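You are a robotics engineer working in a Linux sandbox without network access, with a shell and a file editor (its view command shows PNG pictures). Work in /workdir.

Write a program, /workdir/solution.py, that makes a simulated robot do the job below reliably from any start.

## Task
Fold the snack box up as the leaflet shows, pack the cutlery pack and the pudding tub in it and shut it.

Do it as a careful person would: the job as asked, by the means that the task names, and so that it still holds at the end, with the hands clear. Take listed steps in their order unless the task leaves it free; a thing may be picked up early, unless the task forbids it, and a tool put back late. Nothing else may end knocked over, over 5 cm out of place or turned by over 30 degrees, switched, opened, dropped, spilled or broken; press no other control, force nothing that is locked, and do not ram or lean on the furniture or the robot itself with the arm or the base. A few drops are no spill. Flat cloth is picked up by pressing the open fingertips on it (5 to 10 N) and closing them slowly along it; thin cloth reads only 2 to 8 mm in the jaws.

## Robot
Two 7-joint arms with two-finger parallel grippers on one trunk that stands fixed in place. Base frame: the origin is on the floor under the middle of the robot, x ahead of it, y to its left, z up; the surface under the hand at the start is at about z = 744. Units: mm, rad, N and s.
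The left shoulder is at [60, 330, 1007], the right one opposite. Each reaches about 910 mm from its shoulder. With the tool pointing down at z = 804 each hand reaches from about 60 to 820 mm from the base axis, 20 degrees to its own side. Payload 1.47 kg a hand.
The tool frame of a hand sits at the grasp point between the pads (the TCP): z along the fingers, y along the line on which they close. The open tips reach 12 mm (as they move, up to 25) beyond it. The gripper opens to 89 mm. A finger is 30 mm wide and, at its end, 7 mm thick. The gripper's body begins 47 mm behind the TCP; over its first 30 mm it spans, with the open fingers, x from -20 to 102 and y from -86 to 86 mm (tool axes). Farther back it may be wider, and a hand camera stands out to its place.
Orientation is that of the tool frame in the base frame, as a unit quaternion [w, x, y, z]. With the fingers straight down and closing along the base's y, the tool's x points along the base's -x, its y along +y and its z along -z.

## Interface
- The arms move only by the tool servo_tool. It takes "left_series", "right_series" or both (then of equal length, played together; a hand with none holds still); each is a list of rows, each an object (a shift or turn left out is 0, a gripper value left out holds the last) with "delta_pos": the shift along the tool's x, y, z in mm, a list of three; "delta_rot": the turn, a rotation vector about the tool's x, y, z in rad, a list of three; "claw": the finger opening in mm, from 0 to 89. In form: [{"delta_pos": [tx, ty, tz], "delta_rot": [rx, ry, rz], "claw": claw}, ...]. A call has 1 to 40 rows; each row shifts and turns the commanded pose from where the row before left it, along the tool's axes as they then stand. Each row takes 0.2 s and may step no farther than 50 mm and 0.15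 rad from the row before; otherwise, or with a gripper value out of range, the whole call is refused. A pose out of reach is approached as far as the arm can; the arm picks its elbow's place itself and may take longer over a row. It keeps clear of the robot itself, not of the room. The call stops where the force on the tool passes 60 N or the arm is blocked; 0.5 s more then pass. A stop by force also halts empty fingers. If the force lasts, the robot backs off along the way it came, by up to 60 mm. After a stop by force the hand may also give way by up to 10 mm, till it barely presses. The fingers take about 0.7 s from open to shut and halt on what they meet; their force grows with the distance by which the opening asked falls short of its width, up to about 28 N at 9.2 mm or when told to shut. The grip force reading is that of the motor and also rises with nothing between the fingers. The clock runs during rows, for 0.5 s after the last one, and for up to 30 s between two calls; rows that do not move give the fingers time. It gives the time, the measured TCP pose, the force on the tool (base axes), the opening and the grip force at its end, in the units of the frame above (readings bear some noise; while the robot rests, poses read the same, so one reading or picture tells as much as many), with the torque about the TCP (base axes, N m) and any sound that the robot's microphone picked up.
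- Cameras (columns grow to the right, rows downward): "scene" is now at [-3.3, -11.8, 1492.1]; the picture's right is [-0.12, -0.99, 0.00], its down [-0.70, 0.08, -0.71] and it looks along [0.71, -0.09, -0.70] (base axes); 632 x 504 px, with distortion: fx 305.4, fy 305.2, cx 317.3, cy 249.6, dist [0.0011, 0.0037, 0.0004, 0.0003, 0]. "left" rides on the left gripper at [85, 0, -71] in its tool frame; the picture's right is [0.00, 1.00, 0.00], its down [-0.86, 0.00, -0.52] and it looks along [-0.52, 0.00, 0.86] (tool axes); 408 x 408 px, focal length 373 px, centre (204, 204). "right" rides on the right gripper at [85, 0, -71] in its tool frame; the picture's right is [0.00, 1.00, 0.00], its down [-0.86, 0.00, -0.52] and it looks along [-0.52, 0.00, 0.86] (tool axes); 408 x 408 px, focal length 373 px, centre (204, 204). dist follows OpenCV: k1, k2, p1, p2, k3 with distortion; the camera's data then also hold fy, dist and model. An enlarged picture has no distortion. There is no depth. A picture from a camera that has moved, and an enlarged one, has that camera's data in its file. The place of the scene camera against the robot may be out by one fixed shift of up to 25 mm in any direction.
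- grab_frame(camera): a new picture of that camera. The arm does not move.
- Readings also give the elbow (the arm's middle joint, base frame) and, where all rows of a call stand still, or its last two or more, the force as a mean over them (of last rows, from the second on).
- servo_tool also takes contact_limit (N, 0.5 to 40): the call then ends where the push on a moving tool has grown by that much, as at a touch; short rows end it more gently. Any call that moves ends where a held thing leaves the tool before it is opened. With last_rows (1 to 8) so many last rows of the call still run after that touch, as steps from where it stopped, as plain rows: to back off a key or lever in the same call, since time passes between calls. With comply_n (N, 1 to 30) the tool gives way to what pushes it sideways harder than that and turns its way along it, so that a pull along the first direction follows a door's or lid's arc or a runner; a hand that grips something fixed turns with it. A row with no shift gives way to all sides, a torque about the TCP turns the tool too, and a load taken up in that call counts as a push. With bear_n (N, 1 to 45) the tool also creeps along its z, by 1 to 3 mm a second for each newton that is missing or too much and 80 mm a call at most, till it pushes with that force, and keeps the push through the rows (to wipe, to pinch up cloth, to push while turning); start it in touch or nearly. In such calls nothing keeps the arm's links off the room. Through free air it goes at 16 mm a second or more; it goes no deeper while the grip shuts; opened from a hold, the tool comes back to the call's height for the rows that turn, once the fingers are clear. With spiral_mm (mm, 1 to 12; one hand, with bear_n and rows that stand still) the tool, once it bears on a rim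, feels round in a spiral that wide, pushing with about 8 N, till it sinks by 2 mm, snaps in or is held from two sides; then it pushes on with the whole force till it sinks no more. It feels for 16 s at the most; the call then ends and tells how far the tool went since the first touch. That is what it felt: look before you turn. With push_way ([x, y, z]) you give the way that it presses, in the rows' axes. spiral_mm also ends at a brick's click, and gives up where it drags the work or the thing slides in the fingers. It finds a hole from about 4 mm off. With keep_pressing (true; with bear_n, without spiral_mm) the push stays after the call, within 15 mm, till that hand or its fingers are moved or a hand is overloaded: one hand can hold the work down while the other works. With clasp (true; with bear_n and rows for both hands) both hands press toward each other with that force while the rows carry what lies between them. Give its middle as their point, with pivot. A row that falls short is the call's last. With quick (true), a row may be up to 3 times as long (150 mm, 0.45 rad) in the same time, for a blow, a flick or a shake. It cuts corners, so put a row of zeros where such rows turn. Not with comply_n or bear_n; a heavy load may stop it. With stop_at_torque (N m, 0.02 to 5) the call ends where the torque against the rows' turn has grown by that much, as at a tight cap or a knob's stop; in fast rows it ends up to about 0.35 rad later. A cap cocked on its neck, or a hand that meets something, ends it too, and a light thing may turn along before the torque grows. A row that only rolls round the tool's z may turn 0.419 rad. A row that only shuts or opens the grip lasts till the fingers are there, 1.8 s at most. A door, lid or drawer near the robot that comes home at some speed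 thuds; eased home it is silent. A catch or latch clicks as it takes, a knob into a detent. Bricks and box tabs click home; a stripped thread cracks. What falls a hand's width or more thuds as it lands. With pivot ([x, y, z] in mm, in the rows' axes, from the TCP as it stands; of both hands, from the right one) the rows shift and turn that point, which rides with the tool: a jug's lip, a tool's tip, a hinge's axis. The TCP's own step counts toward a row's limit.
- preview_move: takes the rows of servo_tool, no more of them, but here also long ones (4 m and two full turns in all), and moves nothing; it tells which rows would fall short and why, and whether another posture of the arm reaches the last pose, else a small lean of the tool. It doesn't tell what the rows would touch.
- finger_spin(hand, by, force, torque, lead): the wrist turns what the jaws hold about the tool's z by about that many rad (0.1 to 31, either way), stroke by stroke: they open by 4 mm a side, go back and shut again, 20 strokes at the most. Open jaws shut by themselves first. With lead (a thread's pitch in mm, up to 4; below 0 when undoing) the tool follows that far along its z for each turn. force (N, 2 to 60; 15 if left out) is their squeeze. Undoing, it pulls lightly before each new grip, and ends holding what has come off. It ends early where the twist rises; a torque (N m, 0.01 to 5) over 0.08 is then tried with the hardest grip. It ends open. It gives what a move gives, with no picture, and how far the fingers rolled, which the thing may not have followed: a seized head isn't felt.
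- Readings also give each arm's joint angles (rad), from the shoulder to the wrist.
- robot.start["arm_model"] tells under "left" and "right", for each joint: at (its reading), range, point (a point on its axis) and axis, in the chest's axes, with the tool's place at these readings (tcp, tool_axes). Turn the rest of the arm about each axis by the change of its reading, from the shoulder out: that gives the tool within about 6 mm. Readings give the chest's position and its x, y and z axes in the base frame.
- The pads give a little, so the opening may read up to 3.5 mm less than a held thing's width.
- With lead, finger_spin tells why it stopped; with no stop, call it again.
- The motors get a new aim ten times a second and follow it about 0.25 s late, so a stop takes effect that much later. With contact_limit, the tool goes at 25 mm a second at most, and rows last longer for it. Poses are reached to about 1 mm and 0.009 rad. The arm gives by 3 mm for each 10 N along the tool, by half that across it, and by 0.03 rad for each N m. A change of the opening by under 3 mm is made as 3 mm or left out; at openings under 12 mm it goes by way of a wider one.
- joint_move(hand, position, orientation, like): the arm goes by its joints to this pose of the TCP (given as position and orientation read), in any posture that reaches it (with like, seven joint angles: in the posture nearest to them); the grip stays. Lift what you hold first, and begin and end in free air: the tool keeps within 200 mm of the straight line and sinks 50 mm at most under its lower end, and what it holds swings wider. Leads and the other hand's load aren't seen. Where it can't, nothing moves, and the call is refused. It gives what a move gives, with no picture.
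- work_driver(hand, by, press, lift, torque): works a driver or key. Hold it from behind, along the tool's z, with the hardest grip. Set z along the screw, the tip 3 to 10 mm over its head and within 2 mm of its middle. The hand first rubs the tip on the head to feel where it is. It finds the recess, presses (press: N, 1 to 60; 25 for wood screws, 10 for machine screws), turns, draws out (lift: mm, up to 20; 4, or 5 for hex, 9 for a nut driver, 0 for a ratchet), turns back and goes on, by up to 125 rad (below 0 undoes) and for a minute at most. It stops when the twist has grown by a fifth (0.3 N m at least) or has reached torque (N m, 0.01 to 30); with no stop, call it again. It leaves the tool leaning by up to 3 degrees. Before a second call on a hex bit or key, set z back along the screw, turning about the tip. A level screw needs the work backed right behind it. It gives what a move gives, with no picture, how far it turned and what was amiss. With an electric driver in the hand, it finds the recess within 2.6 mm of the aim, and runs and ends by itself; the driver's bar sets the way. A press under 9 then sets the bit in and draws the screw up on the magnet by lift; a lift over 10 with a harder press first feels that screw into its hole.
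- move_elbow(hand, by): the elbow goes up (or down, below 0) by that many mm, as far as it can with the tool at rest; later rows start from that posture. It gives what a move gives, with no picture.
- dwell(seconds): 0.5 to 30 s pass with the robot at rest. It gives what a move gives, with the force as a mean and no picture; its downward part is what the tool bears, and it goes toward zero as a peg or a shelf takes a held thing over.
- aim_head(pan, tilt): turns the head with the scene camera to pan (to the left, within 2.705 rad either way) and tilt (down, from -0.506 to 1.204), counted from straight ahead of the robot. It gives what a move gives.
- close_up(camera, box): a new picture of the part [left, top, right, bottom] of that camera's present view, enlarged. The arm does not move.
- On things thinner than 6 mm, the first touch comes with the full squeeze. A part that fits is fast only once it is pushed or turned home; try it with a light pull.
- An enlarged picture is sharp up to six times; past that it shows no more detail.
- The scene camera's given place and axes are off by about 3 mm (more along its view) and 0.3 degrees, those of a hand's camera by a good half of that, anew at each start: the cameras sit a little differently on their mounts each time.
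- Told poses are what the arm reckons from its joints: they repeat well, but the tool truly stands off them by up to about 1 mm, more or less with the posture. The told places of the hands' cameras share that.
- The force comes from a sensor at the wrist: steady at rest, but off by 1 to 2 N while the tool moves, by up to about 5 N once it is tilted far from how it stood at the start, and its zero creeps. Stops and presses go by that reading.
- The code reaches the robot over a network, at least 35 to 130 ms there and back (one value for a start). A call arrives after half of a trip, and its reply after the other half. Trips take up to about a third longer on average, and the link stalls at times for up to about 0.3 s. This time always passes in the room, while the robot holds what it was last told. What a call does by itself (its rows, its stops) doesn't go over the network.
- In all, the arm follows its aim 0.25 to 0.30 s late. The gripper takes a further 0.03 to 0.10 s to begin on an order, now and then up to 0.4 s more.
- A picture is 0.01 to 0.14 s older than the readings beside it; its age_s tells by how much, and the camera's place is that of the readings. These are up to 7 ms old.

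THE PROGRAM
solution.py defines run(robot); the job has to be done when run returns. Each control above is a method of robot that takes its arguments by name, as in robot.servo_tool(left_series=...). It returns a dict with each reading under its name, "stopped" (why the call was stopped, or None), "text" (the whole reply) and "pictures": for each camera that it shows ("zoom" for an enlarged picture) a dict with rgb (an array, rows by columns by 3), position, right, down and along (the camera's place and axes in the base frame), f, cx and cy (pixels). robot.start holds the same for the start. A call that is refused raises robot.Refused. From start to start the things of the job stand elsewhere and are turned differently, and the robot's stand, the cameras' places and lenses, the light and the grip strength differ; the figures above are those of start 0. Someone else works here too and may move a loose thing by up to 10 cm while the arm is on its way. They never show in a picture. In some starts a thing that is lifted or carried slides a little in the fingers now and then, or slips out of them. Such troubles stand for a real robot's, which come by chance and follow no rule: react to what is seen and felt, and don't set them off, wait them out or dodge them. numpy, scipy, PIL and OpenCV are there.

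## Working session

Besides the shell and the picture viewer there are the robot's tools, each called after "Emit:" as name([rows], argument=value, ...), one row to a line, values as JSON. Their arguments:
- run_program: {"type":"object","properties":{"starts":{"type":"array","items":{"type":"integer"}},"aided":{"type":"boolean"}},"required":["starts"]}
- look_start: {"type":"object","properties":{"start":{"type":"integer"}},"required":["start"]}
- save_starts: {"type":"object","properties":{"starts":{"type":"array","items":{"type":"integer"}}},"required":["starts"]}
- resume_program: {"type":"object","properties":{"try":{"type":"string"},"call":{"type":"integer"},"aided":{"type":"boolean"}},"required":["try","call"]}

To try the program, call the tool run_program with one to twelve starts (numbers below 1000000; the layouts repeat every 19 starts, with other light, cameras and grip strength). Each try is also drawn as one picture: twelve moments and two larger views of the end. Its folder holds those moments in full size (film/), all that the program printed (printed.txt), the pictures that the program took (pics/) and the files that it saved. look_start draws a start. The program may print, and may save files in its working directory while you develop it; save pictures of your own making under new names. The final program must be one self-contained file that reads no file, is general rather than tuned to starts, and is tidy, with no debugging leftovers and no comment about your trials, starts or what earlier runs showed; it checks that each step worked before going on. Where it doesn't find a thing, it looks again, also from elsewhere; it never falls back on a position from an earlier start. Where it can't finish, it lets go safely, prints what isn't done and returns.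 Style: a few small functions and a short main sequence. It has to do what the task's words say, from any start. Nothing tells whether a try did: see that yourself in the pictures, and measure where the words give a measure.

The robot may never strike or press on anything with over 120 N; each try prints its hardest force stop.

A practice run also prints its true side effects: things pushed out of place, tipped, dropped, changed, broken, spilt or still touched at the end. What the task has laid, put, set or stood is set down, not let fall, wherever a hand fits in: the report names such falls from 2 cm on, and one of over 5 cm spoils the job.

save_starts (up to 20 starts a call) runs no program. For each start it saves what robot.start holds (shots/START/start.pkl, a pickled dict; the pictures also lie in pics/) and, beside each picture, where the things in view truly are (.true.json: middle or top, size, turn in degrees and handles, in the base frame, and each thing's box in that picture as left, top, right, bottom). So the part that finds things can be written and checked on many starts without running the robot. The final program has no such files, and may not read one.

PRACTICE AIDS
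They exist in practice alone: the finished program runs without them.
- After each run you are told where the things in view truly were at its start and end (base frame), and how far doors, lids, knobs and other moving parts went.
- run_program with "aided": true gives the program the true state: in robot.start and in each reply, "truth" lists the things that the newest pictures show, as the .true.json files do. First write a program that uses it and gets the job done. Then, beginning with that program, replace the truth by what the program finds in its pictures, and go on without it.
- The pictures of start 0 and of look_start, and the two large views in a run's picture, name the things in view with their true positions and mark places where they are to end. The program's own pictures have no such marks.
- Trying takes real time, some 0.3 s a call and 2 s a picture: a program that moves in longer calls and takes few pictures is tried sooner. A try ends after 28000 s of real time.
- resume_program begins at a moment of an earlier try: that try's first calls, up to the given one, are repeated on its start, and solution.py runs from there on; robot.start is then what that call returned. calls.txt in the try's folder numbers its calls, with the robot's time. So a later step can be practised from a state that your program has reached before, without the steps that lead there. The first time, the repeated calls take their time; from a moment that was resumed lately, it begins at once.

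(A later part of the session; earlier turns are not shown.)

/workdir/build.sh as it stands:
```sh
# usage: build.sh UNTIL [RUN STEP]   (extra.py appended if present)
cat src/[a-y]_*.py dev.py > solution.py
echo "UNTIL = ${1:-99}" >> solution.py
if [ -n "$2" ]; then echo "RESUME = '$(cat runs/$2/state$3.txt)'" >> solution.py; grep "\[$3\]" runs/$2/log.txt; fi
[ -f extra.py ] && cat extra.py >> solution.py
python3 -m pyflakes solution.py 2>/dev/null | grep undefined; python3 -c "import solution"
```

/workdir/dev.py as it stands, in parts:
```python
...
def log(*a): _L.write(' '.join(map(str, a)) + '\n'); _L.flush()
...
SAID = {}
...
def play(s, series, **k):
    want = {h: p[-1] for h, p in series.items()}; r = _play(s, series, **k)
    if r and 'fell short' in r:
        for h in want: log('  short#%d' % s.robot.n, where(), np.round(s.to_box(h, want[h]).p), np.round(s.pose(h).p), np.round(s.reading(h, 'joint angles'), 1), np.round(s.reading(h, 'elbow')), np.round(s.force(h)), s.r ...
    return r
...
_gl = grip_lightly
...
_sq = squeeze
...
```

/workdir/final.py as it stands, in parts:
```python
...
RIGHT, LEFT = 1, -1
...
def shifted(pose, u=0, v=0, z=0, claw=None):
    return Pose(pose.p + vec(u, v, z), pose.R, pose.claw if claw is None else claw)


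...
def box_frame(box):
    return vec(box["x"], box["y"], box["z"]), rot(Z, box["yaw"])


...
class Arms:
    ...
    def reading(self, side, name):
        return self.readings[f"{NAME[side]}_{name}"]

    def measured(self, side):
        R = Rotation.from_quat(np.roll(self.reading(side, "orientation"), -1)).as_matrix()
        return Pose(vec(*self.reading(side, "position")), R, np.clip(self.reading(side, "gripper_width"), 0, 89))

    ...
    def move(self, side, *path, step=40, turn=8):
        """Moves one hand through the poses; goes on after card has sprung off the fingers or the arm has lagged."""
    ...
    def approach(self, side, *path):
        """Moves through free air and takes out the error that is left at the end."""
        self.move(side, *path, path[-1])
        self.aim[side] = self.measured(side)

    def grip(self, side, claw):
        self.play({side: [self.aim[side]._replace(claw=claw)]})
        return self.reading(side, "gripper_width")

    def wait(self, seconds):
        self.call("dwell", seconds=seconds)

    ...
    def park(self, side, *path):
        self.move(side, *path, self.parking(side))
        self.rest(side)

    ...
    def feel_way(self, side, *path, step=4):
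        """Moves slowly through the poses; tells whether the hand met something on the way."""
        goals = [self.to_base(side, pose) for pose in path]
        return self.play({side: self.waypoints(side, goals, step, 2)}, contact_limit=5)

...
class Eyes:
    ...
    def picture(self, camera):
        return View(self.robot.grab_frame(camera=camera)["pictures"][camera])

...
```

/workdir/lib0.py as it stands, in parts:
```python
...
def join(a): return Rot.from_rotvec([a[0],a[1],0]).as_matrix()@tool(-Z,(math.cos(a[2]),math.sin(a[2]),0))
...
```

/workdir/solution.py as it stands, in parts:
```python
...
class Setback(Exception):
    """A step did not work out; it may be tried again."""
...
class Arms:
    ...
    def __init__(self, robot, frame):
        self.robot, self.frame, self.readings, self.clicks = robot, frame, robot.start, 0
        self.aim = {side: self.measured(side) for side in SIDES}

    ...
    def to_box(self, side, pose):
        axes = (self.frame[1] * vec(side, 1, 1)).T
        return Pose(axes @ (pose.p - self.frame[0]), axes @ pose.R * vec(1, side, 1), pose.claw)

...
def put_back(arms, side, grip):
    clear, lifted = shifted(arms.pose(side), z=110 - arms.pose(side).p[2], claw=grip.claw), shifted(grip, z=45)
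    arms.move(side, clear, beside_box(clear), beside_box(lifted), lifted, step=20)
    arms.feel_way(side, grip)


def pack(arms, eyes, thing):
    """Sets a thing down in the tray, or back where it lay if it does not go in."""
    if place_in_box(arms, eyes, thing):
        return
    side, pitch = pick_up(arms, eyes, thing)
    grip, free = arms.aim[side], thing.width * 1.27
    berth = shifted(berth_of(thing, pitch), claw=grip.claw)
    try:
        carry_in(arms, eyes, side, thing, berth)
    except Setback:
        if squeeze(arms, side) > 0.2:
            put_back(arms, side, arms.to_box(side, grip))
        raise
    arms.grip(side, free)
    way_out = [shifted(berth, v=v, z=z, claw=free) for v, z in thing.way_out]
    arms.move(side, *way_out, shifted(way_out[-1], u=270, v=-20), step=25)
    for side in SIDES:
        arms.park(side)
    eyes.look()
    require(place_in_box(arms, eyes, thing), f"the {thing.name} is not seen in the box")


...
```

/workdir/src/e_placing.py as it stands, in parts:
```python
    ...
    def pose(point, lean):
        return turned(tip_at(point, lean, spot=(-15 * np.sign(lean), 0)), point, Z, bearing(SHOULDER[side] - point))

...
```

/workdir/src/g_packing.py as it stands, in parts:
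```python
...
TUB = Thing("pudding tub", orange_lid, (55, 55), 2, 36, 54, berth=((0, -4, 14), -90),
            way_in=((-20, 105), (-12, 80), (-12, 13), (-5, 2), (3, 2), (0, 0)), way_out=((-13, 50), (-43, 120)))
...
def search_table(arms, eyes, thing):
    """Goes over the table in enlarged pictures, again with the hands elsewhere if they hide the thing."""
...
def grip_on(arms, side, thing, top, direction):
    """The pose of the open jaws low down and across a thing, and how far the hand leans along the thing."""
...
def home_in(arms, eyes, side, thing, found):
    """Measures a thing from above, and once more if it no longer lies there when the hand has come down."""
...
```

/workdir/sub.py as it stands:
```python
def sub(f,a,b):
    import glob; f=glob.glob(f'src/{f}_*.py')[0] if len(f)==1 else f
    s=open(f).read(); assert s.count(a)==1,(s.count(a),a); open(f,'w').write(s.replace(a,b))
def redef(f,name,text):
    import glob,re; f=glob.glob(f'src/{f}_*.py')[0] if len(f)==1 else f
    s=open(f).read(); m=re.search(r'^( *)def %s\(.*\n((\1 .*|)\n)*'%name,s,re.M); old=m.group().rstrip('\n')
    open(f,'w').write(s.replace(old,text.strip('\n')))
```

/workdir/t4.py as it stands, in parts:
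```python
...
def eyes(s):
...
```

```bash
cd /workdir && rm -rf src146 && cp -r src src146 && cat > extra.py <<'E'
def griptest(arms, eyes):
    arms.frame = box_frame({**eyes.box,'yaw':-95}); side=LEFT; thing=TUB
    found = search_table(arms, eyes, thing); arms.park(side)
    def slide():
        eyes.picture('left'); T=arms.robot.T.get(thing.name); return T['centre'][2]-arms.measured(side).p[2]
    for i in range(4):
        found = home_in(arms, eyes, side, thing, found); grip, pitch = grip_on(arms, side, thing, *found)
        arms.approach(side, shifted(grip, z=45)); arms.feel_way(side, grip)
        SAID['sq']=[]; _gl(arms, side, thing); ask=arms.aim[side].claw
        if i==3: break
        g=shifted(arms.pose(side),claw=ask); z0=slide(); o='%.2f %.1f:'%(ask,SAID['sq'][-1])
        for k in range(9):
            if k==0: arms.move(side,shifted(g,z=30),step=15)
            elif k<5: arms.wait(2)
            else: arms.move(side,shifted(g,z=30,v=60*(k%2)),step=20)
            f=arms.reading(side,'grasp_force'); o+=' %d/%.1f'%(round(slide()-z0),f)
        log('R',o); arms.feel_way(side,g); arms.grip(side, 86); arms.move(side,shifted(grip,z=100))
    o=''; lost=0
    for ask in np.arange(ask+.1,ask-2.5,-.06):
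        p=arms.aim[side]; t=arms.robot.t
        arms.play({side: [shifted(p, z=.6, claw=ask+3.3), shifted(p, claw=ask)]}); dt=arms.robot.t-t; f0=arms.reading(side,'grasp_force')
        f=_sq(arms,side); o+=' %d/%d%s'%(round(10*arms.pose(side).claw-500),round(10*f),'!%d'%f0 if f0>f+1 else '')
        lost=(lost+1)*(f<.2)
        if lost>4: break
    log('R',o,'end %.2f'%ask, 'dt %.1f'%dt); arms.grip(side, 86); arms.move(side,shifted(grip,z=100))
def squeeze(a, side):
    r = _sq(a, side); SAID.setdefault('sq', []).append(r); return r
look_down=_ld
STEPS=STEPS[:2]+(('g',griptest),)
E
sh build.sh
```

```text
(no output)
```

Emit:
run_program(starts=[212,42,218], aided=true)

```text
start 212: the program ran to its end; ended at 626 s after 484 calls; force stops 0; side effects: snack pudding broken; picture: runs/147_start212/film.png
truly, at the start (base frame, mm): snack box middle [547.0, -224.0, 734.0], turned -104.0 degrees; cutlery pack middle [583.0, 107.0, 750.0], turned -34.0 degrees; snack box inside top [551.0, -225.0, 735.0], turned -104.0 degrees; pudding tub middle [720.0, 110.0, 759.0], turned -122.0 degrees; snack box right front ear middle [432.0, -324.0, 734.0], turned to -0.0 degrees (shut 90.0, open 0.0); snack box right outer wall middle [516.0, -352.0, 734.0], turned to -0.0 degrees (shut 90.0, open 0.0); snack box right wall top middle [508.0, -385.0, 734.0], turned to -0.0 degrees (shut 90.0, open 0.0); snack box front wall middle [461.0, -203.0, 734.0], turned to 0.0 degrees (shut 90.0, open 0.0); snack box right inner wall middle [500.0, -416.0, 734.0], turned to 0.0 degrees (shut 90.0, open 0.0); white kitchen board middle [634.0, 123.0, 737.0], turned -122.0 degrees; snack box left front ear middle [492.0, -82.0, 734.0], turned to -0.0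 degrees (shut 90.0, open 0.0); snack box left inner wall middle [595.0, -32.0, 734.0], turned to 0.0 degrees (shut 90.0, open 0.0); snack box left wall top middle [587.0, -64.0, 734.0], turned to 0.0 degrees (shut 90.0, open 0.0); snack box right back ear middle [603.0, -366.0, 734.0], turned to 0.0 degrees (shut 90.0, open 0.0); snack box left outer wall middle [579.0, -96.0, 734.0], turned to -0.0 degrees (shut 90.0, open 0.0); snack box back wall middle [634.0, -245.0, 734.0], turned to -0.0 degrees (shut 90.0, open 0.0)
truly, at the end (base frame, mm): snack box middle [548.0, -223.0, 735.0], turned -104.0 degrees; cutlery pack middle [583.0, 107.0, 750.0], turned -34.0 degrees; snack box inside top [551.0, -224.0, 736.0], turned -104.0 degrees; pudding tub middle [723.0, 107.0, 759.0], turned -120.0 degrees; white kitchen board middle [634.0, 123.0, 737.0], turned -122.0 degrees; snack box left inner wall middle [595.0, -31.0, 735.0], turned to -0.0 degrees (shut 90.0, open 0.0); snack box left wall top middle [587.0, -63.0, 735.0], turned to -0.0 degrees (shut 90.0, open 0.0); snack box left back ear middle [663.0, -124.0, 735.0], turned to 0.0 degrees (shut 90.0, open 0.0); snack box left outer wall middle [579.0, -95.0, 735.0], turned to 0.0 degrees (shut 90.0, open 0.0); snack box left lid wing middle [750.0, -154.0, 735.0], turned to 0.0 degrees (shut 90.0, open 0.0); snack box left front ear middle [492.0, -82.0, 735.0], turned to 0.0 degrees (shut 90.0, open 0.0); snack box back wall middle [635.0, -245.0, 735.0], turned to -0.0 degrees (shut 90.0, open 0.0); snack box lid middle [720.0, -266.0, 734.0], turned to 0.0 degrees (shut 90.0, open 0.0); snack box front wall middle [461.0, -202.0, 735.0], turned to 0.0 degrees (shut 90.0, open 0.0); snack box tuck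 flap middle [803.0, -286.0, 734.0], turned to -0.0 degrees (shut 90.0, open 0.0); snack box right inner wall middle [500.0, -416.0, 735.0], turned to -0.0 degrees (shut 90.0, open 0.0)
truly, parts that move: snack box right front ear turns from 90 (shut) to 0 (open) degrees: -0 at the start, -0 to -0 on the way, 0 at the end; snack box right outer wall turns from 90 (shut) to 0 (open) degrees: -0 at the start, -0 to -0 on the way, 0 at the end; snack box right wall top turns from 90 (shut) to 0 (open) degrees: -0 at the start, -0 to -0 on the way, -0 at the end; snack box front wall turns from 90 (shut) to 0 (open) degrees: 0 at the start, 0 to 0 on the way, 0 at the end; snack box right inner wall turns from 90 (shut) to 0 (open) degrees: 0 at the start, 0 to 0 on the way, -0 at the end; snack box left front ear turns from 90 (shut) to 0 (open) degrees: -0 at the start, -0 to -0 on the way, 0 at the end; snack box left inner wall turns from 90 (shut) to 0 (open) degrees: 0 at the start, 0 to 0 on the way, -0 at the end; snack box left wall top turns from 90 (shut) to 0 (open) degrees: 0 at the start, 0 to 0 on the way, -0 at the end

start 42: the program ran to its end; ended at 372 s after 297 calls; force stops 0; side effects: none; picture: runs/147_start42/film.png
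truly, at the start (base frame, mm): snack box middle [521.0, -176.0, 735.0], turned -95.0 degrees; cutlery pack middle [557.0, 112.0, 750.0], turned -25.0 degrees; snack box inside top [525.0, -177.0, 736.0], turned -95.0 degrees; pudding tub middle [692.0, 136.0, 760.0], turned -113.0 degrees; snack box right wall top middle [505.0, -341.0, 735.0], turned to 0.0 degrees (shut 90.0, open 0.0); snack box right outer wall middle [508.0, -308.0, 735.0], turned to -0.0 degrees (shut 90.0, open 0.0); snack box right inner wall middle [502.0, -373.0, 735.0], turned to 0.0 degrees (shut 90.0, open 0.0); snack box right back ear middle [596.0, -308.0, 735.0], turned to 0.0 degrees (shut 90.0, open 0.0); snack box right front ear middle [421.0, -292.0, 735.0], turned to -0.0 degrees (shut 90.0, open 0.0); white kitchen board middle [605.0, 135.0, 738.0], turned -113.0 degrees; snack box left inner wall middle [539.0, 21.0, 735.0], turned to 0.0 degrees (shut 90.0, open 0.0); snack box right lid wing middle [688.0, -309.0, 735.0], turned to 0.0 degrees (shut 90.0, open 0.0); snack box back wall middle [610.0, -185.0, 735.0], turned to -0.0 degrees (shut 90.0, open 0.0); snack box left wall top middle [536.0, -12.0, 735.0], turned to 0.0 degrees (shut 90.0, open 0.0); snack box left front ear middle [445.0, -44.0, 735.0], turned to -0.0 degrees (shut 90.0, open 0.0); snack box front wall middle [432.0, -168.0, 735.0], turned to 0.0 degrees (shut 90.0, open 0.0)
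truly, at the end (base frame, mm): snack box middle [522.0, -176.0, 735.0], turned -95.0 degrees; cutlery pack middle [557.0, 112.0, 750.0], turned -25.0 degrees; snack box inside top [526.0, -176.0, 736.0], turned -95.0 degrees; pudding tub middle [737.0, 140.0, 760.0], turned -111.0 degrees; white kitchen board middle [605.0, 135.0, 738.0], turned -113.0 degrees; snack box left lid wing middle [711.0, -78.0, 735.0], turned to 0.0 degrees (shut 90.0, open 0.0); snack box left inner wall middle [540.0, 21.0, 735.0], turned to -0.0 degrees (shut 90.0, open 0.0); snack box left back ear middle [621.0, -60.0, 735.0], turned to 0.0 degrees (shut 90.0, open 0.0); snack box left wall top middle [537.0, -11.0, 735.0], turned to -0.0 degrees (shut 90.0, open 0.0); snack box left outer wall middle [534.0, -44.0, 735.0], turned to 0.0 degrees (shut 90.0, open 0.0); snack box lid middle [699.0, -193.0, 735.0], turned to -0.0 degrees (shut 90.0, open 0.0); snack box left front ear middle [446.0, -44.0, 735.0], turned to 0.0 degrees (shut 90.0, open 0.0); snack box tuck flap middle [783.0, -201.0, 735.0], turned to 0.0 degrees (shut 90.0, open 0.0); snack box back wall middle [611.0, -184.0, 735.0], turned to -0.0 degrees (shut 90.0, open 0.0); snack box right front ear middle [422.0, -291.0, 735.0], turned to 0.0 degrees (shut 90.0, open 0.0)
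truly, parts that move: snack box right wall top turns from 90 (shut) to 0 (open) degrees: 0 at the start, 0 to 0 on the way, -0 at the end; snack box right outer wall turns from 90 (shut) to 0 (open) degrees: -0 at the start, -0 to -0 on the way, 0 at the end; snack box right inner wall turns from 90 (shut) to 0 (open) degrees: 0 at the start, 0 to 0 on the way, -0 at the end; snack box right back ear turns from 90 (shut) to 0 (open) degrees: 0 at the start, 0 to 0 on the way, 0 at the end; snack box right front ear turns from 90 (shut) to 0 (open) degrees: -0 at the start, -0 to -0 on the way, 0 at the end; snack box left inner wall turns from 90 (shut) to 0 (open) degrees: 0 at the start, 0 to 0 on the way, -0 at the end; snack box right lid wing turns from 90 (shut) to 0 (open) degrees: 0 at the start, 0 to 0 on the way, 0 at the end; snack box back wall turns from 90 (shut) to 0 (open) degrees: -0 at the start, -0 to -0 on the way, -0 at the end

start 218: the program ran to its end; ended at 420 s after 352 calls; force stops 0; side effects: none; picture: runs/147_start218/film.png
truly, at the start (base frame, mm): snack box middle [439.0, -170.0, 742.0], turned -31.0 degrees; cutlery pack middle [537.0, 278.0, 758.0], turned 154.0 degrees; snack box inside top [441.0, -166.0, 743.0], turned -31.0 degrees; pudding tub middle [401.0, 256.0, 767.0], turned 66.0 degrees; snack box right inner wall middle [609.0, -271.0, 742.0], turned to 0.0 degrees (shut 90.0, open 0.0); snack box right wall top middle [581.0, -254.0, 742.0], turned to -0.0 degrees (shut 90.0, open 0.0); snack box right outer wall middle [553.0, -237.0, 742.0], turned to -0.0 degrees (shut 90.0, open 0.0); snack box right front ear middle [501.0, -309.0, 742.0], turned to -0.0 degrees (shut 90.0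, open 0.0); snack box right back ear middle [591.0, -158.0, 742.0], turned to 0.0 degrees (shut 90.0, open 0.0); snack box front wall middle [393.0, -247.0, 742.0], turned to 0.0 degrees (shut 90.0, open 0.0); white kitchen board middle [489.0, 255.0, 745.0], turned 66.0 degrees; snack box back wall middle [485.0, -93.0, 742.0], turned to -0.0 degrees (shut 90.0, open 0.0); snack box right lid wing middle [630.0, -75.0, 742.0], turned to 0.0 degrees (shut 90.0, open 0.0); snack box left lid wing middle [431.0, 44.0, 742.0], turned to 0.0 degrees (shut 90.0, open 0.0); snack box tuck flap middle [574.0, 56.0, 742.0], turned to -0.0 degrees (shut 90.0, open 0.0); snack box lid middle [530.0, -17.0, 742.0], turned to 0.0 degrees (shut 90.0, open 0.0)
truly, at the end (base frame, mm): snack box middle [439.0, -170.0, 742.0], turned -31.0 degrees; cutlery pack middle [537.0, 278.0, 758.0], turned 154.0 degrees; snack box inside top [441.0, -166.0, 743.0], turned -31.0 degrees; pudding tub middle [408.0, 259.0, 767.0], turned 67.0 degrees; white kitchen board middle [489.0, 255.0, 745.0], turned 66.0 degrees; snack box left lid wing middle [431.0, 44.0, 742.0], turned to 0.0 degrees (shut 90.0, open 0.0); snack box tuck flap middle [574.0, 57.0, 742.0], turned to 0.0 degrees (shut 90.0, open 0.0); snack box left back ear middle [377.0, -30.0, 742.0], turned to 0.0 degrees (shut 90.0, open 0.0); snack box lid middle [530.0, -17.0, 742.0], turned to 0.0 degrees (shut 90.0, open 0.0); snack box front wall middle [394.0, -246.0, 742.0], turned to 0.0 degrees (shut 90.0, open 0.0); snack box right front ear middle [501.0, -309.0, 742.0], turned to 0.0 degrees (shut 90.0, open 0.0); snack box left inner wall middle [269.0, -68.0, 742.0], turned to -0.0 degrees (shut 90.0, open 0.0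); snack box back wall middle [485.0, -93.0, 742.0], turned to -0.0 degrees (shut 90.0, open 0.0); snack box left wall top middle [297.0, -85.0, 742.0], turned to -0.0 degrees (shut 90.0, open 0.0); snack box left outer wall middle [326.0, -102.0, 742.0], turned to 0.0 degrees (shut 90.0, open 0.0); snack box right outer wall middle [553.0, -237.0, 742.0], turned to 0.0 degrees (shut 90.0, open 0.0)
truly, parts that move: snack box right inner wall turns from 90 (shut) to 0 (open) degrees: 0 at the start, 0 to 0 on the way, -0 at the end; snack box right wall top turns from 90 (shut) to 0 (open) degrees: -0 at the start, -0 to -0 on the way, -0 at the end; snack box right outer wall turns from 90 (shut) to 0 (open) degrees: -0 at the start, -0 to -0 on the way, 0 at the end; snack box right front ear turns from 90 (shut) to 0 (open) degrees: -0 at the start, -0 to -0 on the way, 0 at the end; snack box right back ear turns from 90 (shut) to 0 (open) degrees: 0 at the start, 0 to 0 on the way, 0 at the end; snack box front wall turns from 90 (shut) to 0 (open) degrees: 0 at the start, 0 to 0 on the way, 0 at the end; snack box back wall turns from 90 (shut) to 0 (open) degrees: -0 at the start, -0 to -0 on the way, -0 at the end; snack box right lid wing turns from 90 (shut) to 0 (open) degrees: 0 at the start, 0 to 0 on the way, 0 at the end
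```

```bash
cd /workdir; for d in runs/147_*; do echo "== $d"; grep -v '^#\|box \|bias\|END' $d/log.txt | cut -c1-330 | head -12; done
```

```text
== runs/147_start212
  stop#47 grip_lightly+5 stopped in row 2 (left hand): the held thing left the tool; the commanded pose is now the 
R 50.85 1.1: 1/0.5 0/0.6 0/0.1 0/0.8 0/0.7 0/0.6 0/1.1 -1/1.2 0/1.2
R 50.55 1.2: 0/0.8 0/0.4 0/0.8 0/1.1 0/1.2 0/1.0 1/0.8 0/1.0 0/0.8
R 50.60 1.2: 0/1.0 0/0.0 0/0.5 0/0.7 0/0.9 0/0.3 0/0.8 0/0.8 1/0.3
  stop#463 griptest+20 stopped in row 2 (left hand): the held thing left the tool; the commanded pose is now the 
  heard#463 griptest+20 crack [0, -2]
R  8/10 12/3 5/13 8/8 5/14 8/11 5/13 8/11 5/16 -8/0 -8/1 -5/1 -5/1 -5/1 end 49.67 dt 1.6
== runs/147_start218
R 54.37 1.1: 1/0.8 1/0.9 1/1.4 1/1.1 1/1.1 0/1.3 0/0.8 0/1.4 0/1.2
R 54.78 1.1: 0/0.2 0/1.2 0/0.8 0/0.4 0/0.3 0/1.2 1/1.2 0/0.7 0/1.0
R 54.43 1.1: 0/1.3 1/1.2 1/1.0 1/1.0 1/1.1 1/0.8 0/1.3 0/0.6 1/1.0
  stop#331 griptest+20 stopped in row 2 (left hand): the held thing left the tool; the commanded pose is now the 
R  48/5 52/2 52/4 48/10 48/6 48/6 52/4 45/9 48/8 48/5 45/11 48/9 45/14 48/8 45/0 35/1 40/0 40/1 40/1 end 53.84 dt 1.5
== runs/147_start42
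R 54.50 1.3: 0/0.7 -17/1.2 -17/0.7 -17/1.1 -17/1.0 -17/0.7 -18/1.5 -30/0.3 -30/0.1
R 54.63 1.4: 0/1.0 0/1.0 0/0.2 0/0.8 0/0.7 0/1.1 0/0.9 0/0.9 0/0.9
R 54.50 1.3: 0/1.3 1/1.0 1/1.2 1/1.4 1/1.4 0/1.7 0/0.9 0/1.0 0/1.0
  stop#276 griptest+20 stopped in row 2 (left hand): the held thing left the tool; the commanded pose is now the 
R  48/6 52/3 48/12 48/8 44/14 48/10 48/5 48/8 44/14 35/0 35/1 35/1 35/0 35/1 end 53.82 dt 1.6
```

```bash
cd /workdir && sed -n 22,75p runs/147_start212/calls.txt | awk '{printf "%s:%s%s ",$1,$2,substr($4,1,1)}'; echo; grep -h 'grip \|squeeze' runs/1[23]*/log.txt | grep -A1 'grip 5' | grep -v '^--' | paste - - | sed 's/Fz [-0-9.]*//g; s/grip//; s/squeeze//' | tr -s ' \t' | cut -c1-90
```

```text
22:43.5j 23:45.5s 24:45.7g 25:47.3s 26:47.5g 27:48.7s 28:51.7s 29:52.8s 30:54.1s 31:55.5s 32:56.8s 33:58.3s 34:59.7s 35:61.0s 36:62.6s 37:63.9s 38:65.2s 39:66.6s 40:68.1s 41:69.3s 42:70.6s 43:72.4s 44:73.8s 45:75.1s 46:76.4s 47:78.4s 48:80.0s 49:81.4s 50:82.9s 51:84.2s 52:85.4s 53:86.7s 54:88.2s 55:89.5s 56:90.7d 57:91.9d 58:93.0d 59:94.5s 60:95.7s 61:97.2s 62:98.7s 63:100.2s 64:101.6s 65:103.1s 66:104.6s 67:106.0s 68:107.5s 69:108.9s 70:110.2s 71:111.7s 72:113.1s 73:114.6s 74:116.0s 75:117.2d 
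 53.6>54.4 [0.5 0.3 0.6 1. 1.9] 	 1.87 at [ -0. 8. -13.]
 54.6>54.9 [0.8 0.5 0.7 1.3] 	 1.10 at [ -1. 6. -14.]
 55.0>55.0 [1.2 0. 1.5] 	 1.60 at [ -0. 8. -15.]
 53.8>53.9 [0.8 0.4 0.9 0.7 1.3] 	 1.30 at [ 0. 5. -17.]
 54.2>54.5 [1.2 0.3 0.4 1.7] 	 1.43 at [ -1. 5. -14.]
 54.0>54.0 [0.6 0.5 0.9 0.7 1.4] 	 1.10 at [ -1. 5. -13.]
 54.2>54.7 [1.9 0.4 0.1 1.6] 	 1.63 at [ 1. 5. -16.]
 54.6>54.7 [0.3 0. 1.1 0.2 1.4] 	 1.17 at [ 1. 8. -15.]
 54.0>54.9 [1.2 1.2 0.2 1.6] 	 1.90 at [ -0. 6. -15.]
 54.4>54.5 [1.2 0.9 1.5] 	 1.37 at [ 0. 7. -13.]
 53.8>54.4 [1.2 0.4 0.5 0.7 1.5] 	 1.70 at [ -0. 7. -14.]
 54.6>54.8 [0.9 0.5 0.8 1.5] 	 1.57 at [ -1. 5. -15.]
 54.6>55.0 [1.2 0.9 0.5 1.8] 	 1.43 at [ 0. 6. -15.]
 54.8>55.2 [0.3 0.6 0.7 0.2 1.5] 	 1.00 at [ 0. 5. -14.]
 54.4>54.9 [1.5 0.7 1.7] 	 1.77 at [ -0. 6. -14.]
 55.0>55.2 [0.5 1.3] 	 1.00 at [ 0. 7. -12.]
 54.4>54.8 [0.6 0.7 0.7 1.4] 	 1.63 at [ 0. 4. -14.]
 54.6>54.9 [1.3 1.3] 	 1.07 at [ -1. 5. -15.]
 54.0>54.5 [0.2 1.1 0.8 1. 1.7] 	 1.63 at [ 1. 10. -12.]
 54.6>55.3 [0.7 1.2 1.9] 	 1.87 at [ 0. 4. -15.]
 52.8>53.5 [0.2 0.3 1. 0.4 1.5] 	 1.53 at [ 1. 8. -14.]
 54.6>54.9 [1.8 0.5 0.1 1.5] 	 1.60 at [ -1. 6. -15.]
 54.8>55.1 [0.7 0.8 0.2 1.6] 	 1.60 at [ -0. 9. -15.]
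 54.2>54.5 [1.4 0.4 0.5 1.4] 	 1.20 at [ -0. 7. -14.]
 55.2>55.2 [1.2 0.5 1.2] 	 1.23 at [ 0. 7. -14.]
 50.4>50.8 [0.3 1.2 0.6 1.1 1.6] 	 1.37 at [ 0. 9. -14.]
 54.4>54.7 [0.3 0.9 1.5] 	 1.60 at [ 1. 7. -14.]
 54.6>55.2 [1.3 0.7 0.6 0.1 1.5] 	 1.47 at [ -1. 7. -14.]
 54.4>54.2 [1.4 1.2] 	 1.03 at [ 0. 7. -16.]
```

```bash
cd /workdir && cat > n1.txt <<'E'
def grip_lasts(arms, side):
    """Tells whether the jaws still bear on a thing during a short trial lift."""
    pose = arms.aim[side]
    arms.move(side, shifted(pose, z=6), step=3)
    force = squeeze(arms, side)
    arms.move(side, pose, step=3)
    return force > 0.5


def grip_lightly(arms, side, thing):
    """Shuts the jaws again and again, by a hair more once they touch: a millimetre more would crush the thing."""
    pose, claw, forces = arms.aim[side], thing.width + 1.6, []
    arms.grip(side, claw + 10)
    while claw > thing.width - 7:
        arms.play({side: [shifted(pose, claw=opening) for opening in (claw + 4.5, claw)]})
        forces.append(squeeze(arms, side))
        if forces[-1] > 0.95 + 0.15 * arms.slips and grip_lasts(arms, side):
            return
        claw -= 0.035 if max(forces[-4:]) > 0.25 else 0.2
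    raise Setback(f"the {thing.name} is not in the jaws")
E
cat > n2.txt <<'E'
def squeeze(arms, side):
    """The grip force, as a mean of four readings."""
    forces = []
    for _ in range(4):
        arms.wait(0.5)
        forces.append(arms.reading(side, "grasp_force"))
    return np.mean(forces)
E
python3 - <<'E'
from sub import *
redef('g','grip_lightly',open('n1.txt').read())
redef('g','squeeze',open('n2.txt').read())
sub('g','''            put_back(arms, side, arms.to_box(side, grip))
''','''            put_back(arms, side, arms.to_box(side, grip))
        else:
            arms.slips += 1
''')
sub('c','''        self.robot, self.frame, self.readings, self.clicks = robot, frame, robot.start, 0
''','''        self.robot, self.frame, self.readings = robot, frame, robot.start
        self.clicks = self.slips = 0
''')
E
cat > extra.py <<'E'
def griptest(arms, eyes):
    arms.frame = box_frame({**eyes.box,'yaw':-95}); side=LEFT; thing=TUB
    found = search_table(arms, eyes, thing); arms.park(side)
    def slide():
        eyes.picture('left'); T=arms.robot.T.get(thing.name); return T['centre'][2]-arms.measured(side).p[2] if T else -99
    for i in range(5):
        found = home_in(arms, eyes, side, thing, found); grip, pitch = grip_on(arms, side, thing, *found)
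        arms.approach(side, shifted(grip, z=45)); arms.feel_way(side, grip)
        SAID['sq']=[]; _gl(arms, side, thing); ask=arms.aim[side].claw
        g=shifted(arms.pose(side),claw=ask); z0=slide(); o='%.2f n%d %s:'%(ask,len(SAID['sq']),','.join('%d'%round(10*x) for x in SAID['sq'][-14:]))
        for k in range(4):
            if k==0: arms.move(side,shifted(g,z=30),step=15)
            elif k==1: arms.wait(4)
            else: arms.move(side,shifted(g,z=30,v=60),shifted(g,z=30),step=20)
            o+=' %d'%(round(slide()-z0))
        log('R',o,'f%.1f'%_sq(arms,side)); arms.feel_way(side,g); arms.grip(side, 86); arms.move(side,shifted(grip,z=100))
def squeeze(a, side):
    r = _sq(a, side); SAID.setdefault('sq', []).append(r); return r
look_down=_ld
STEPS=STEPS[:2]+(('g',griptest),)
E
sh build.sh; grep -c 'slips\b' solution.py
```

```text
3
```

```bash
cd /workdir && ls && cat extra.py && cat build.sh && cat src/g_packing.py
```

```text
att.py
build.sh
col.py
crit.txt
dev.py
dev_survey.py
dr.sh
dur.sh
ed.py
extra.py
extra141.py
extra144.py
extra5.py
f_roundwing.py
fake.py
final.py
final136.py
fitc.py
fmap.pkl
fmap.py
gm.py
goals.txt
kin.py
l.sh
lay.pkl
lay.py
lay19.pkl
ld.py
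lg.sh
lib0.py
lib1.py
lib1_good.py
lib1_old.py
log.txt
m.png
m0.png
m1.png
main.py
marks.pkl
mk.sh
mont.py
n1.txt
n2.txt
need.py
p.py
pics
pk.py
pr.sh
push.py
rect.py
routes.pkl
runs
s.sh
seg.sh
shots
solution.py
src
src076
src115
src124
src130
src131
src133
src135
src146
start0
sub.py
t1.py
t10.py
t11.py
t12.py
t13.py
t14.py
t15.py
t16.py
t17.py
t18.py
t19.py
t2.py
t20.py
t21.py
t22.py
t23.py
t24.py
t25.py
t26.py
t27.py
t3.py
t4.py
t5.py
t6.py
t7.py
t8.py
t9.py
top.py
def griptest(arms, eyes):
    arms.frame = box_frame({**eyes.box,'yaw':-95}); side=LEFT; thing=TUB
    found = search_table(arms, eyes, thing); arms.park(side)
    def slide():
        eyes.picture('left'); T=arms.robot.T.get(thing.name); return T['centre'][2]-arms.measured(side).p[2] if T else -99
    for i in range(5):
        found = home_in(arms, eyes, side, thing, found); grip, pitch = grip_on(arms, side, thing, *found)
        arms.approach(side, shifted(grip, z=45)); arms.feel_way(side, grip)
        SAID['sq']=[]; _gl(arms, side, thing); ask=arms.aim[side].claw
        g=shifted(arms.pose(side),claw=ask); z0=slide(); o='%.2f n%d %s:'%(ask,len(SAID['sq']),','.join('%d'%round(10*x) for x in SAID['sq'][-14:]))
        for k in range(4):
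            if k==0: arms.move(side,shifted(g,z=30),step=15)
            elif k==1: arms.wait(4)
            else: arms.move(side,shifted(g,z=30,v=60),shifted(g,z=30),step=20)
            o+=' %d'%(round(slide()-z0))
        log('R',o,'f%.1f'%_sq(arms,side)); arms.feel_way(side,g); arms.grip(side, 86); arms.move(side,shifted(grip,z=100))
def squeeze(a, side):
    r = _sq(a, side); SAID.setdefault('sq', []).append(r); return r
look_down=_ld
STEPS=STEPS[:2]+(('g',griptest),)
# usage: build.sh UNTIL [RUN STEP]   (extra.py appended if present)
cat src/[a-y]_*.py dev.py > solution.py
echo "UNTIL = ${1:-99}" >> solution.py
if [ -n "$2" ]; then echo "RESUME = '$(cat runs/$2/state$3.txt)'" >> solution.py; grep "\[$3\]" runs/$2/log.txt; fi
[ -f extra.py ] && cat extra.py >> solution.py
python3 -m pyflakes solution.py 2>/dev/null | grep undefined; python3 -c "import solution"


# ---------------------------------------------------------------- packing

Thing = namedtuple("Thing", "name mark mark_size mark_gaps height width berth way_in way_out")
PACK = Thing("cutlery pack", blue_lettering, (8, 121), 16, 17, 32, berth=((0, -11, 10), 0),
             way_in=((-15, 95), (0, 65), (0, 0)), way_out=((0, 60), (-15, 110)))
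TUB = Thing("pudding tub", orange_lid, (55, 55), 2, 36, 54, berth=((0, -4, 14), -90),
            way_in=((-20, 105), (-12, 80), (-12, 13), (-5, 2), (3, 2), (0, 0)), way_out=((-13, 50), (-43, 120)))
BOARD, TUB_PITCH = 8, 28
TRAY_HOLD = tip_at((97, -15, WALL + CARD), 7, 25, camera=0, spot=(-15, 0))


def search_table(arms, eyes, thing):
    """Goes over the table in enlarged pictures, again with the hands elsewhere if they hide the thing."""
    for raised in (False, True):
        for side in SIDES:
            high = arms.to_base(side, shifted(arms.parking(side), u=-100, v=-30, z=120))
            arms.take_posture(side, high if raised else ASIDE[side])
        for u, v in itertools.product((-350, -550, -150, 300), (130, -70, 330)):
            found = eyes.spot(thing, arms.frame[0] + arms.frame[1] @ vec(u, v, 0), 190, BOARD + thing.height)
            if found:
                return found
    raise Setback(f"the {thing.name} is not in view")


def grip_on(arms, side, thing, top, direction):
    """The pose of the open jaws low down and across a thing, and how far the hand leans along the thing."""
    to_shoulder = (SHOULDER[side] - top)[:2]
    distance, box_distance = np.linalg.norm(to_shoulder), np.linalg.norm((SHOULDER[side] - arms.frame[0])[:2])
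    if thing is TUB:
        pitch, roll, point, skew = TUB_PITCH, 0, top - vec(4, 0, 24), -120 * side * (distance < 500)
    else:
        lean, skew = lean_to_reach(distance), wrap(direction - bearing(to_shoulder), 180)
        pitch, roll = max(lean * cos(skew), lean_to_reach(box_distance)), lean * sin(skew)
        point = top - Z * min(11.5, 15 - 20 * abs(sin(roll)) - 12 * sin(pitch))
    pose = turned(tip_at(point, pitch, roll, claw=thing.width), top, Z, bearing(to_shoulder) + skew)
    return arms.to_box(side, shifted(pose, claw=thing.width + 32)), pitch


def berth_of(thing, pitch):
    point, heading = thing.berth
    return turned(tip_at(point, pitch, claw=thing.width), point, Z, heading)


def squeeze(arms, side):
    """The grip force, as a mean of four readings."""
    forces = []
    for _ in range(4):
        arms.wait(0.5)
        forces.append(arms.reading(side, "grasp_force"))
    return np.mean(forces)


def grip_lasts(arms, side):
    """Tells whether the jaws still bear on a thing during a short trial lift."""
    pose = arms.aim[side]
    arms.move(side, shifted(pose, z=6), step=3)
    force = squeeze(arms, side)
    arms.move(side, pose, step=3)
    return force > 0.5


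def grip_lightly(arms, side, thing):
    """Shuts the jaws again and again, by a hair more once they touch: a millimetre more would crush the thing."""
    pose, claw, forces = arms.aim[side], thing.width + 1.6, []
    arms.grip(side, claw + 10)
    while claw > thing.width - 7:
        arms.play({side: [shifted(pose, claw=opening) for opening in (claw + 4.5, claw)]})
        forces.append(squeeze(arms, side))
        if forces[-1] > 0.95 + 0.15 * arms.slips and grip_lasts(arms, side):
            return
        claw -= 0.035 if max(forces[-4:]) > 0.25 else 0.2
    raise Setback(f"the {thing.name} is not in the jaws")


def beside_box(pose):
    return shifted(pose, u=max(0, 290 - pose.p[0]))


def look_down(arms, eyes, side, thing, found, height):
    """Measures a thing with the hand's camera from that high over it; None if it is not there."""
    grip, _ = grip_on(arms, side, thing, *found)
    arms.approach(side, shifted(grip, z=height))
    return find_mark(eyes.picture(NAME[side]), eyes.palette, thing, found[0][2])


def home_in(arms, eyes, side, thing, found):
    """Measures a thing from above, and once more if it no longer lies there when the hand has come down."""
    found = look_down(arms, eyes, side, thing, found, 170)
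    require(found, f"the {thing.name} is not under the hand")
    close = look_down(arms, eyes, side, thing, found, 48)
    if not close or np.linalg.norm(close[0] - found[0]) > 6:
        found = look_down(arms, eyes, side, thing, found, 170)
        require(found, f"the {thing.name} has gone from under the hand")
    return found


def pick_up(arms, eyes, thing):
    """Finds a thing and grips it; gives the hand and its lean."""
    found = search_table(arms, eyes, thing)
    side = RIGHT if (found[0] - arms.frame[0]) @ arms.frame[1][:, 0] > 0 else LEFT
    grip, _ = grip_on(arms, side, thing, *found)
    arms.take_posture(-side, ASIDE[-side])
    arms.park(side)
    arms.move(side, beside_box(shifted(grip, z=170)))
    grip, pitch = grip_on(arms, side, thing, *home_in(arms, eyes, side, thing, found))
    arms.approach(side, shifted(grip, z=48), shifted(grip, z=thing.height + 8))
    if arms.feel_way(side, grip):
        require(arms.pose(side).p[2] < grip.p[2] + 4, f"a finger landed on the {thing.name}")
        arms.move(side, shifted(arms.pose(side), z=3, claw=grip.claw))
    grip_lightly(arms, side, thing)
    return side, pitch


def place_in_box(arms, eyes, thing):
    """Where a thing lies in the tray (u, v), or None."""
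    found = eyes.spot(thing, arms.frame[0], 130, CARD + thing.height)
    if found:
        u, v, _ = (found[0] - arms.frame[0]) @ arms.frame[1]
        if abs(u) < 85 and abs(v) < 52:
            return u, v
    return None


def carry_in(arms, eyes, side, thing, berth):
    way_in = [shifted(berth, v=v, z=z) for v, z in thing.way_in]
    lifted = shifted(arms.pose(side), z=45, claw=berth.claw)
    arms.move(side, lifted, step=15)
    arms.move(side, beside_box(lifted), shifted(berth, u=270, v=-50, z=45), step=20)
    eyes.look()
    require(squeeze(arms, side) > 0.2, f"the {thing.name} slipped out")
    arms.move(side, shifted(way_in[0], u=200, v=-20), way_in[0], step=20)
    arms.feel_way(side, *way_in[1:])
    require(arms.pose(side).p[2] < berth.p[2] + 8, f"the {thing.name} is caught on the way in")


def put_back(arms, side, grip):
    clear, lifted = shifted(arms.pose(side), z=110 - arms.pose(side).p[2], claw=grip.claw), shifted(grip, z=45)
    arms.move(side, clear, beside_box(clear), beside_box(lifted), lifted, step=20)
    arms.feel_way(side, grip)


def pack(arms, eyes, thing):
    """Sets a thing down in the tray, or back where it lay if it does not go in."""
    if place_in_box(arms, eyes, thing):
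        return
    side, pitch = pick_up(arms, eyes, thing)
    grip, free = arms.aim[side], thing.width * 1.27
    berth = shifted(berth_of(thing, pitch), claw=grip.claw)
    try:
        carry_in(arms, eyes, side, thing, berth)
    except Setback:
        if squeeze(arms, side) > 0.2:
            put_back(arms, side, arms.to_box(side, grip))
        else:
            arms.slips += 1
        raise
    arms.grip(side, free)
    way_out = [shifted(berth, v=v, z=z, claw=free) for v, z in thing.way_out]
    arms.move(side, *way_out, shifted(way_out[-1], u=270, v=-20), step=25)
    for side in SIDES:
        arms.park(side)
    eyes.look()
    require(place_in_box(arms, eyes, thing), f"the {thing.name} is not seen in the box")


def make_room(arms, eyes):
    """Pushes the cutlery pack to the back wall, so that the tub fits in front of it."""
    path = [tip_at((8, v, 11), 12, lean, camera=0, spot=(15, 0)) for v, lean in ((-41, -3), (-10, 0), (14, 11))]
    arms.press(LEFT, TRAY_HOLD, 8)
    arms.approach(RIGHT, shifted(path[0], u=200, z=130), shifted(path[0], z=110), shifted(path[0], z=60))
    arms.feel_way(RIGHT, path[0])
    require(arms.pose(RIGHT).p[2] < path[0].p[2] + 4, "there is no gap in front of the cutlery pack")
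    arms.feel_way(RIGHT, *path[1:])
    arms.park(RIGHT, path[1], shifted(path[1], z=110), shifted(path[0], u=200, z=130))
    arms.lift_off(LEFT)
    eyes.look()
    place = place_in_box(arms, eyes, PACK)
    require(place and place[1] > 28, "the cutlery pack is not at the back")
```

```bash
cd /workdir && sh build.sh && grep -c griptest solution.py && grep -n "0.035" solution.py
```

```text
2
1254:        claw -= 0.035 if max(forces[-4:]) > 0.25 else 0.2
```

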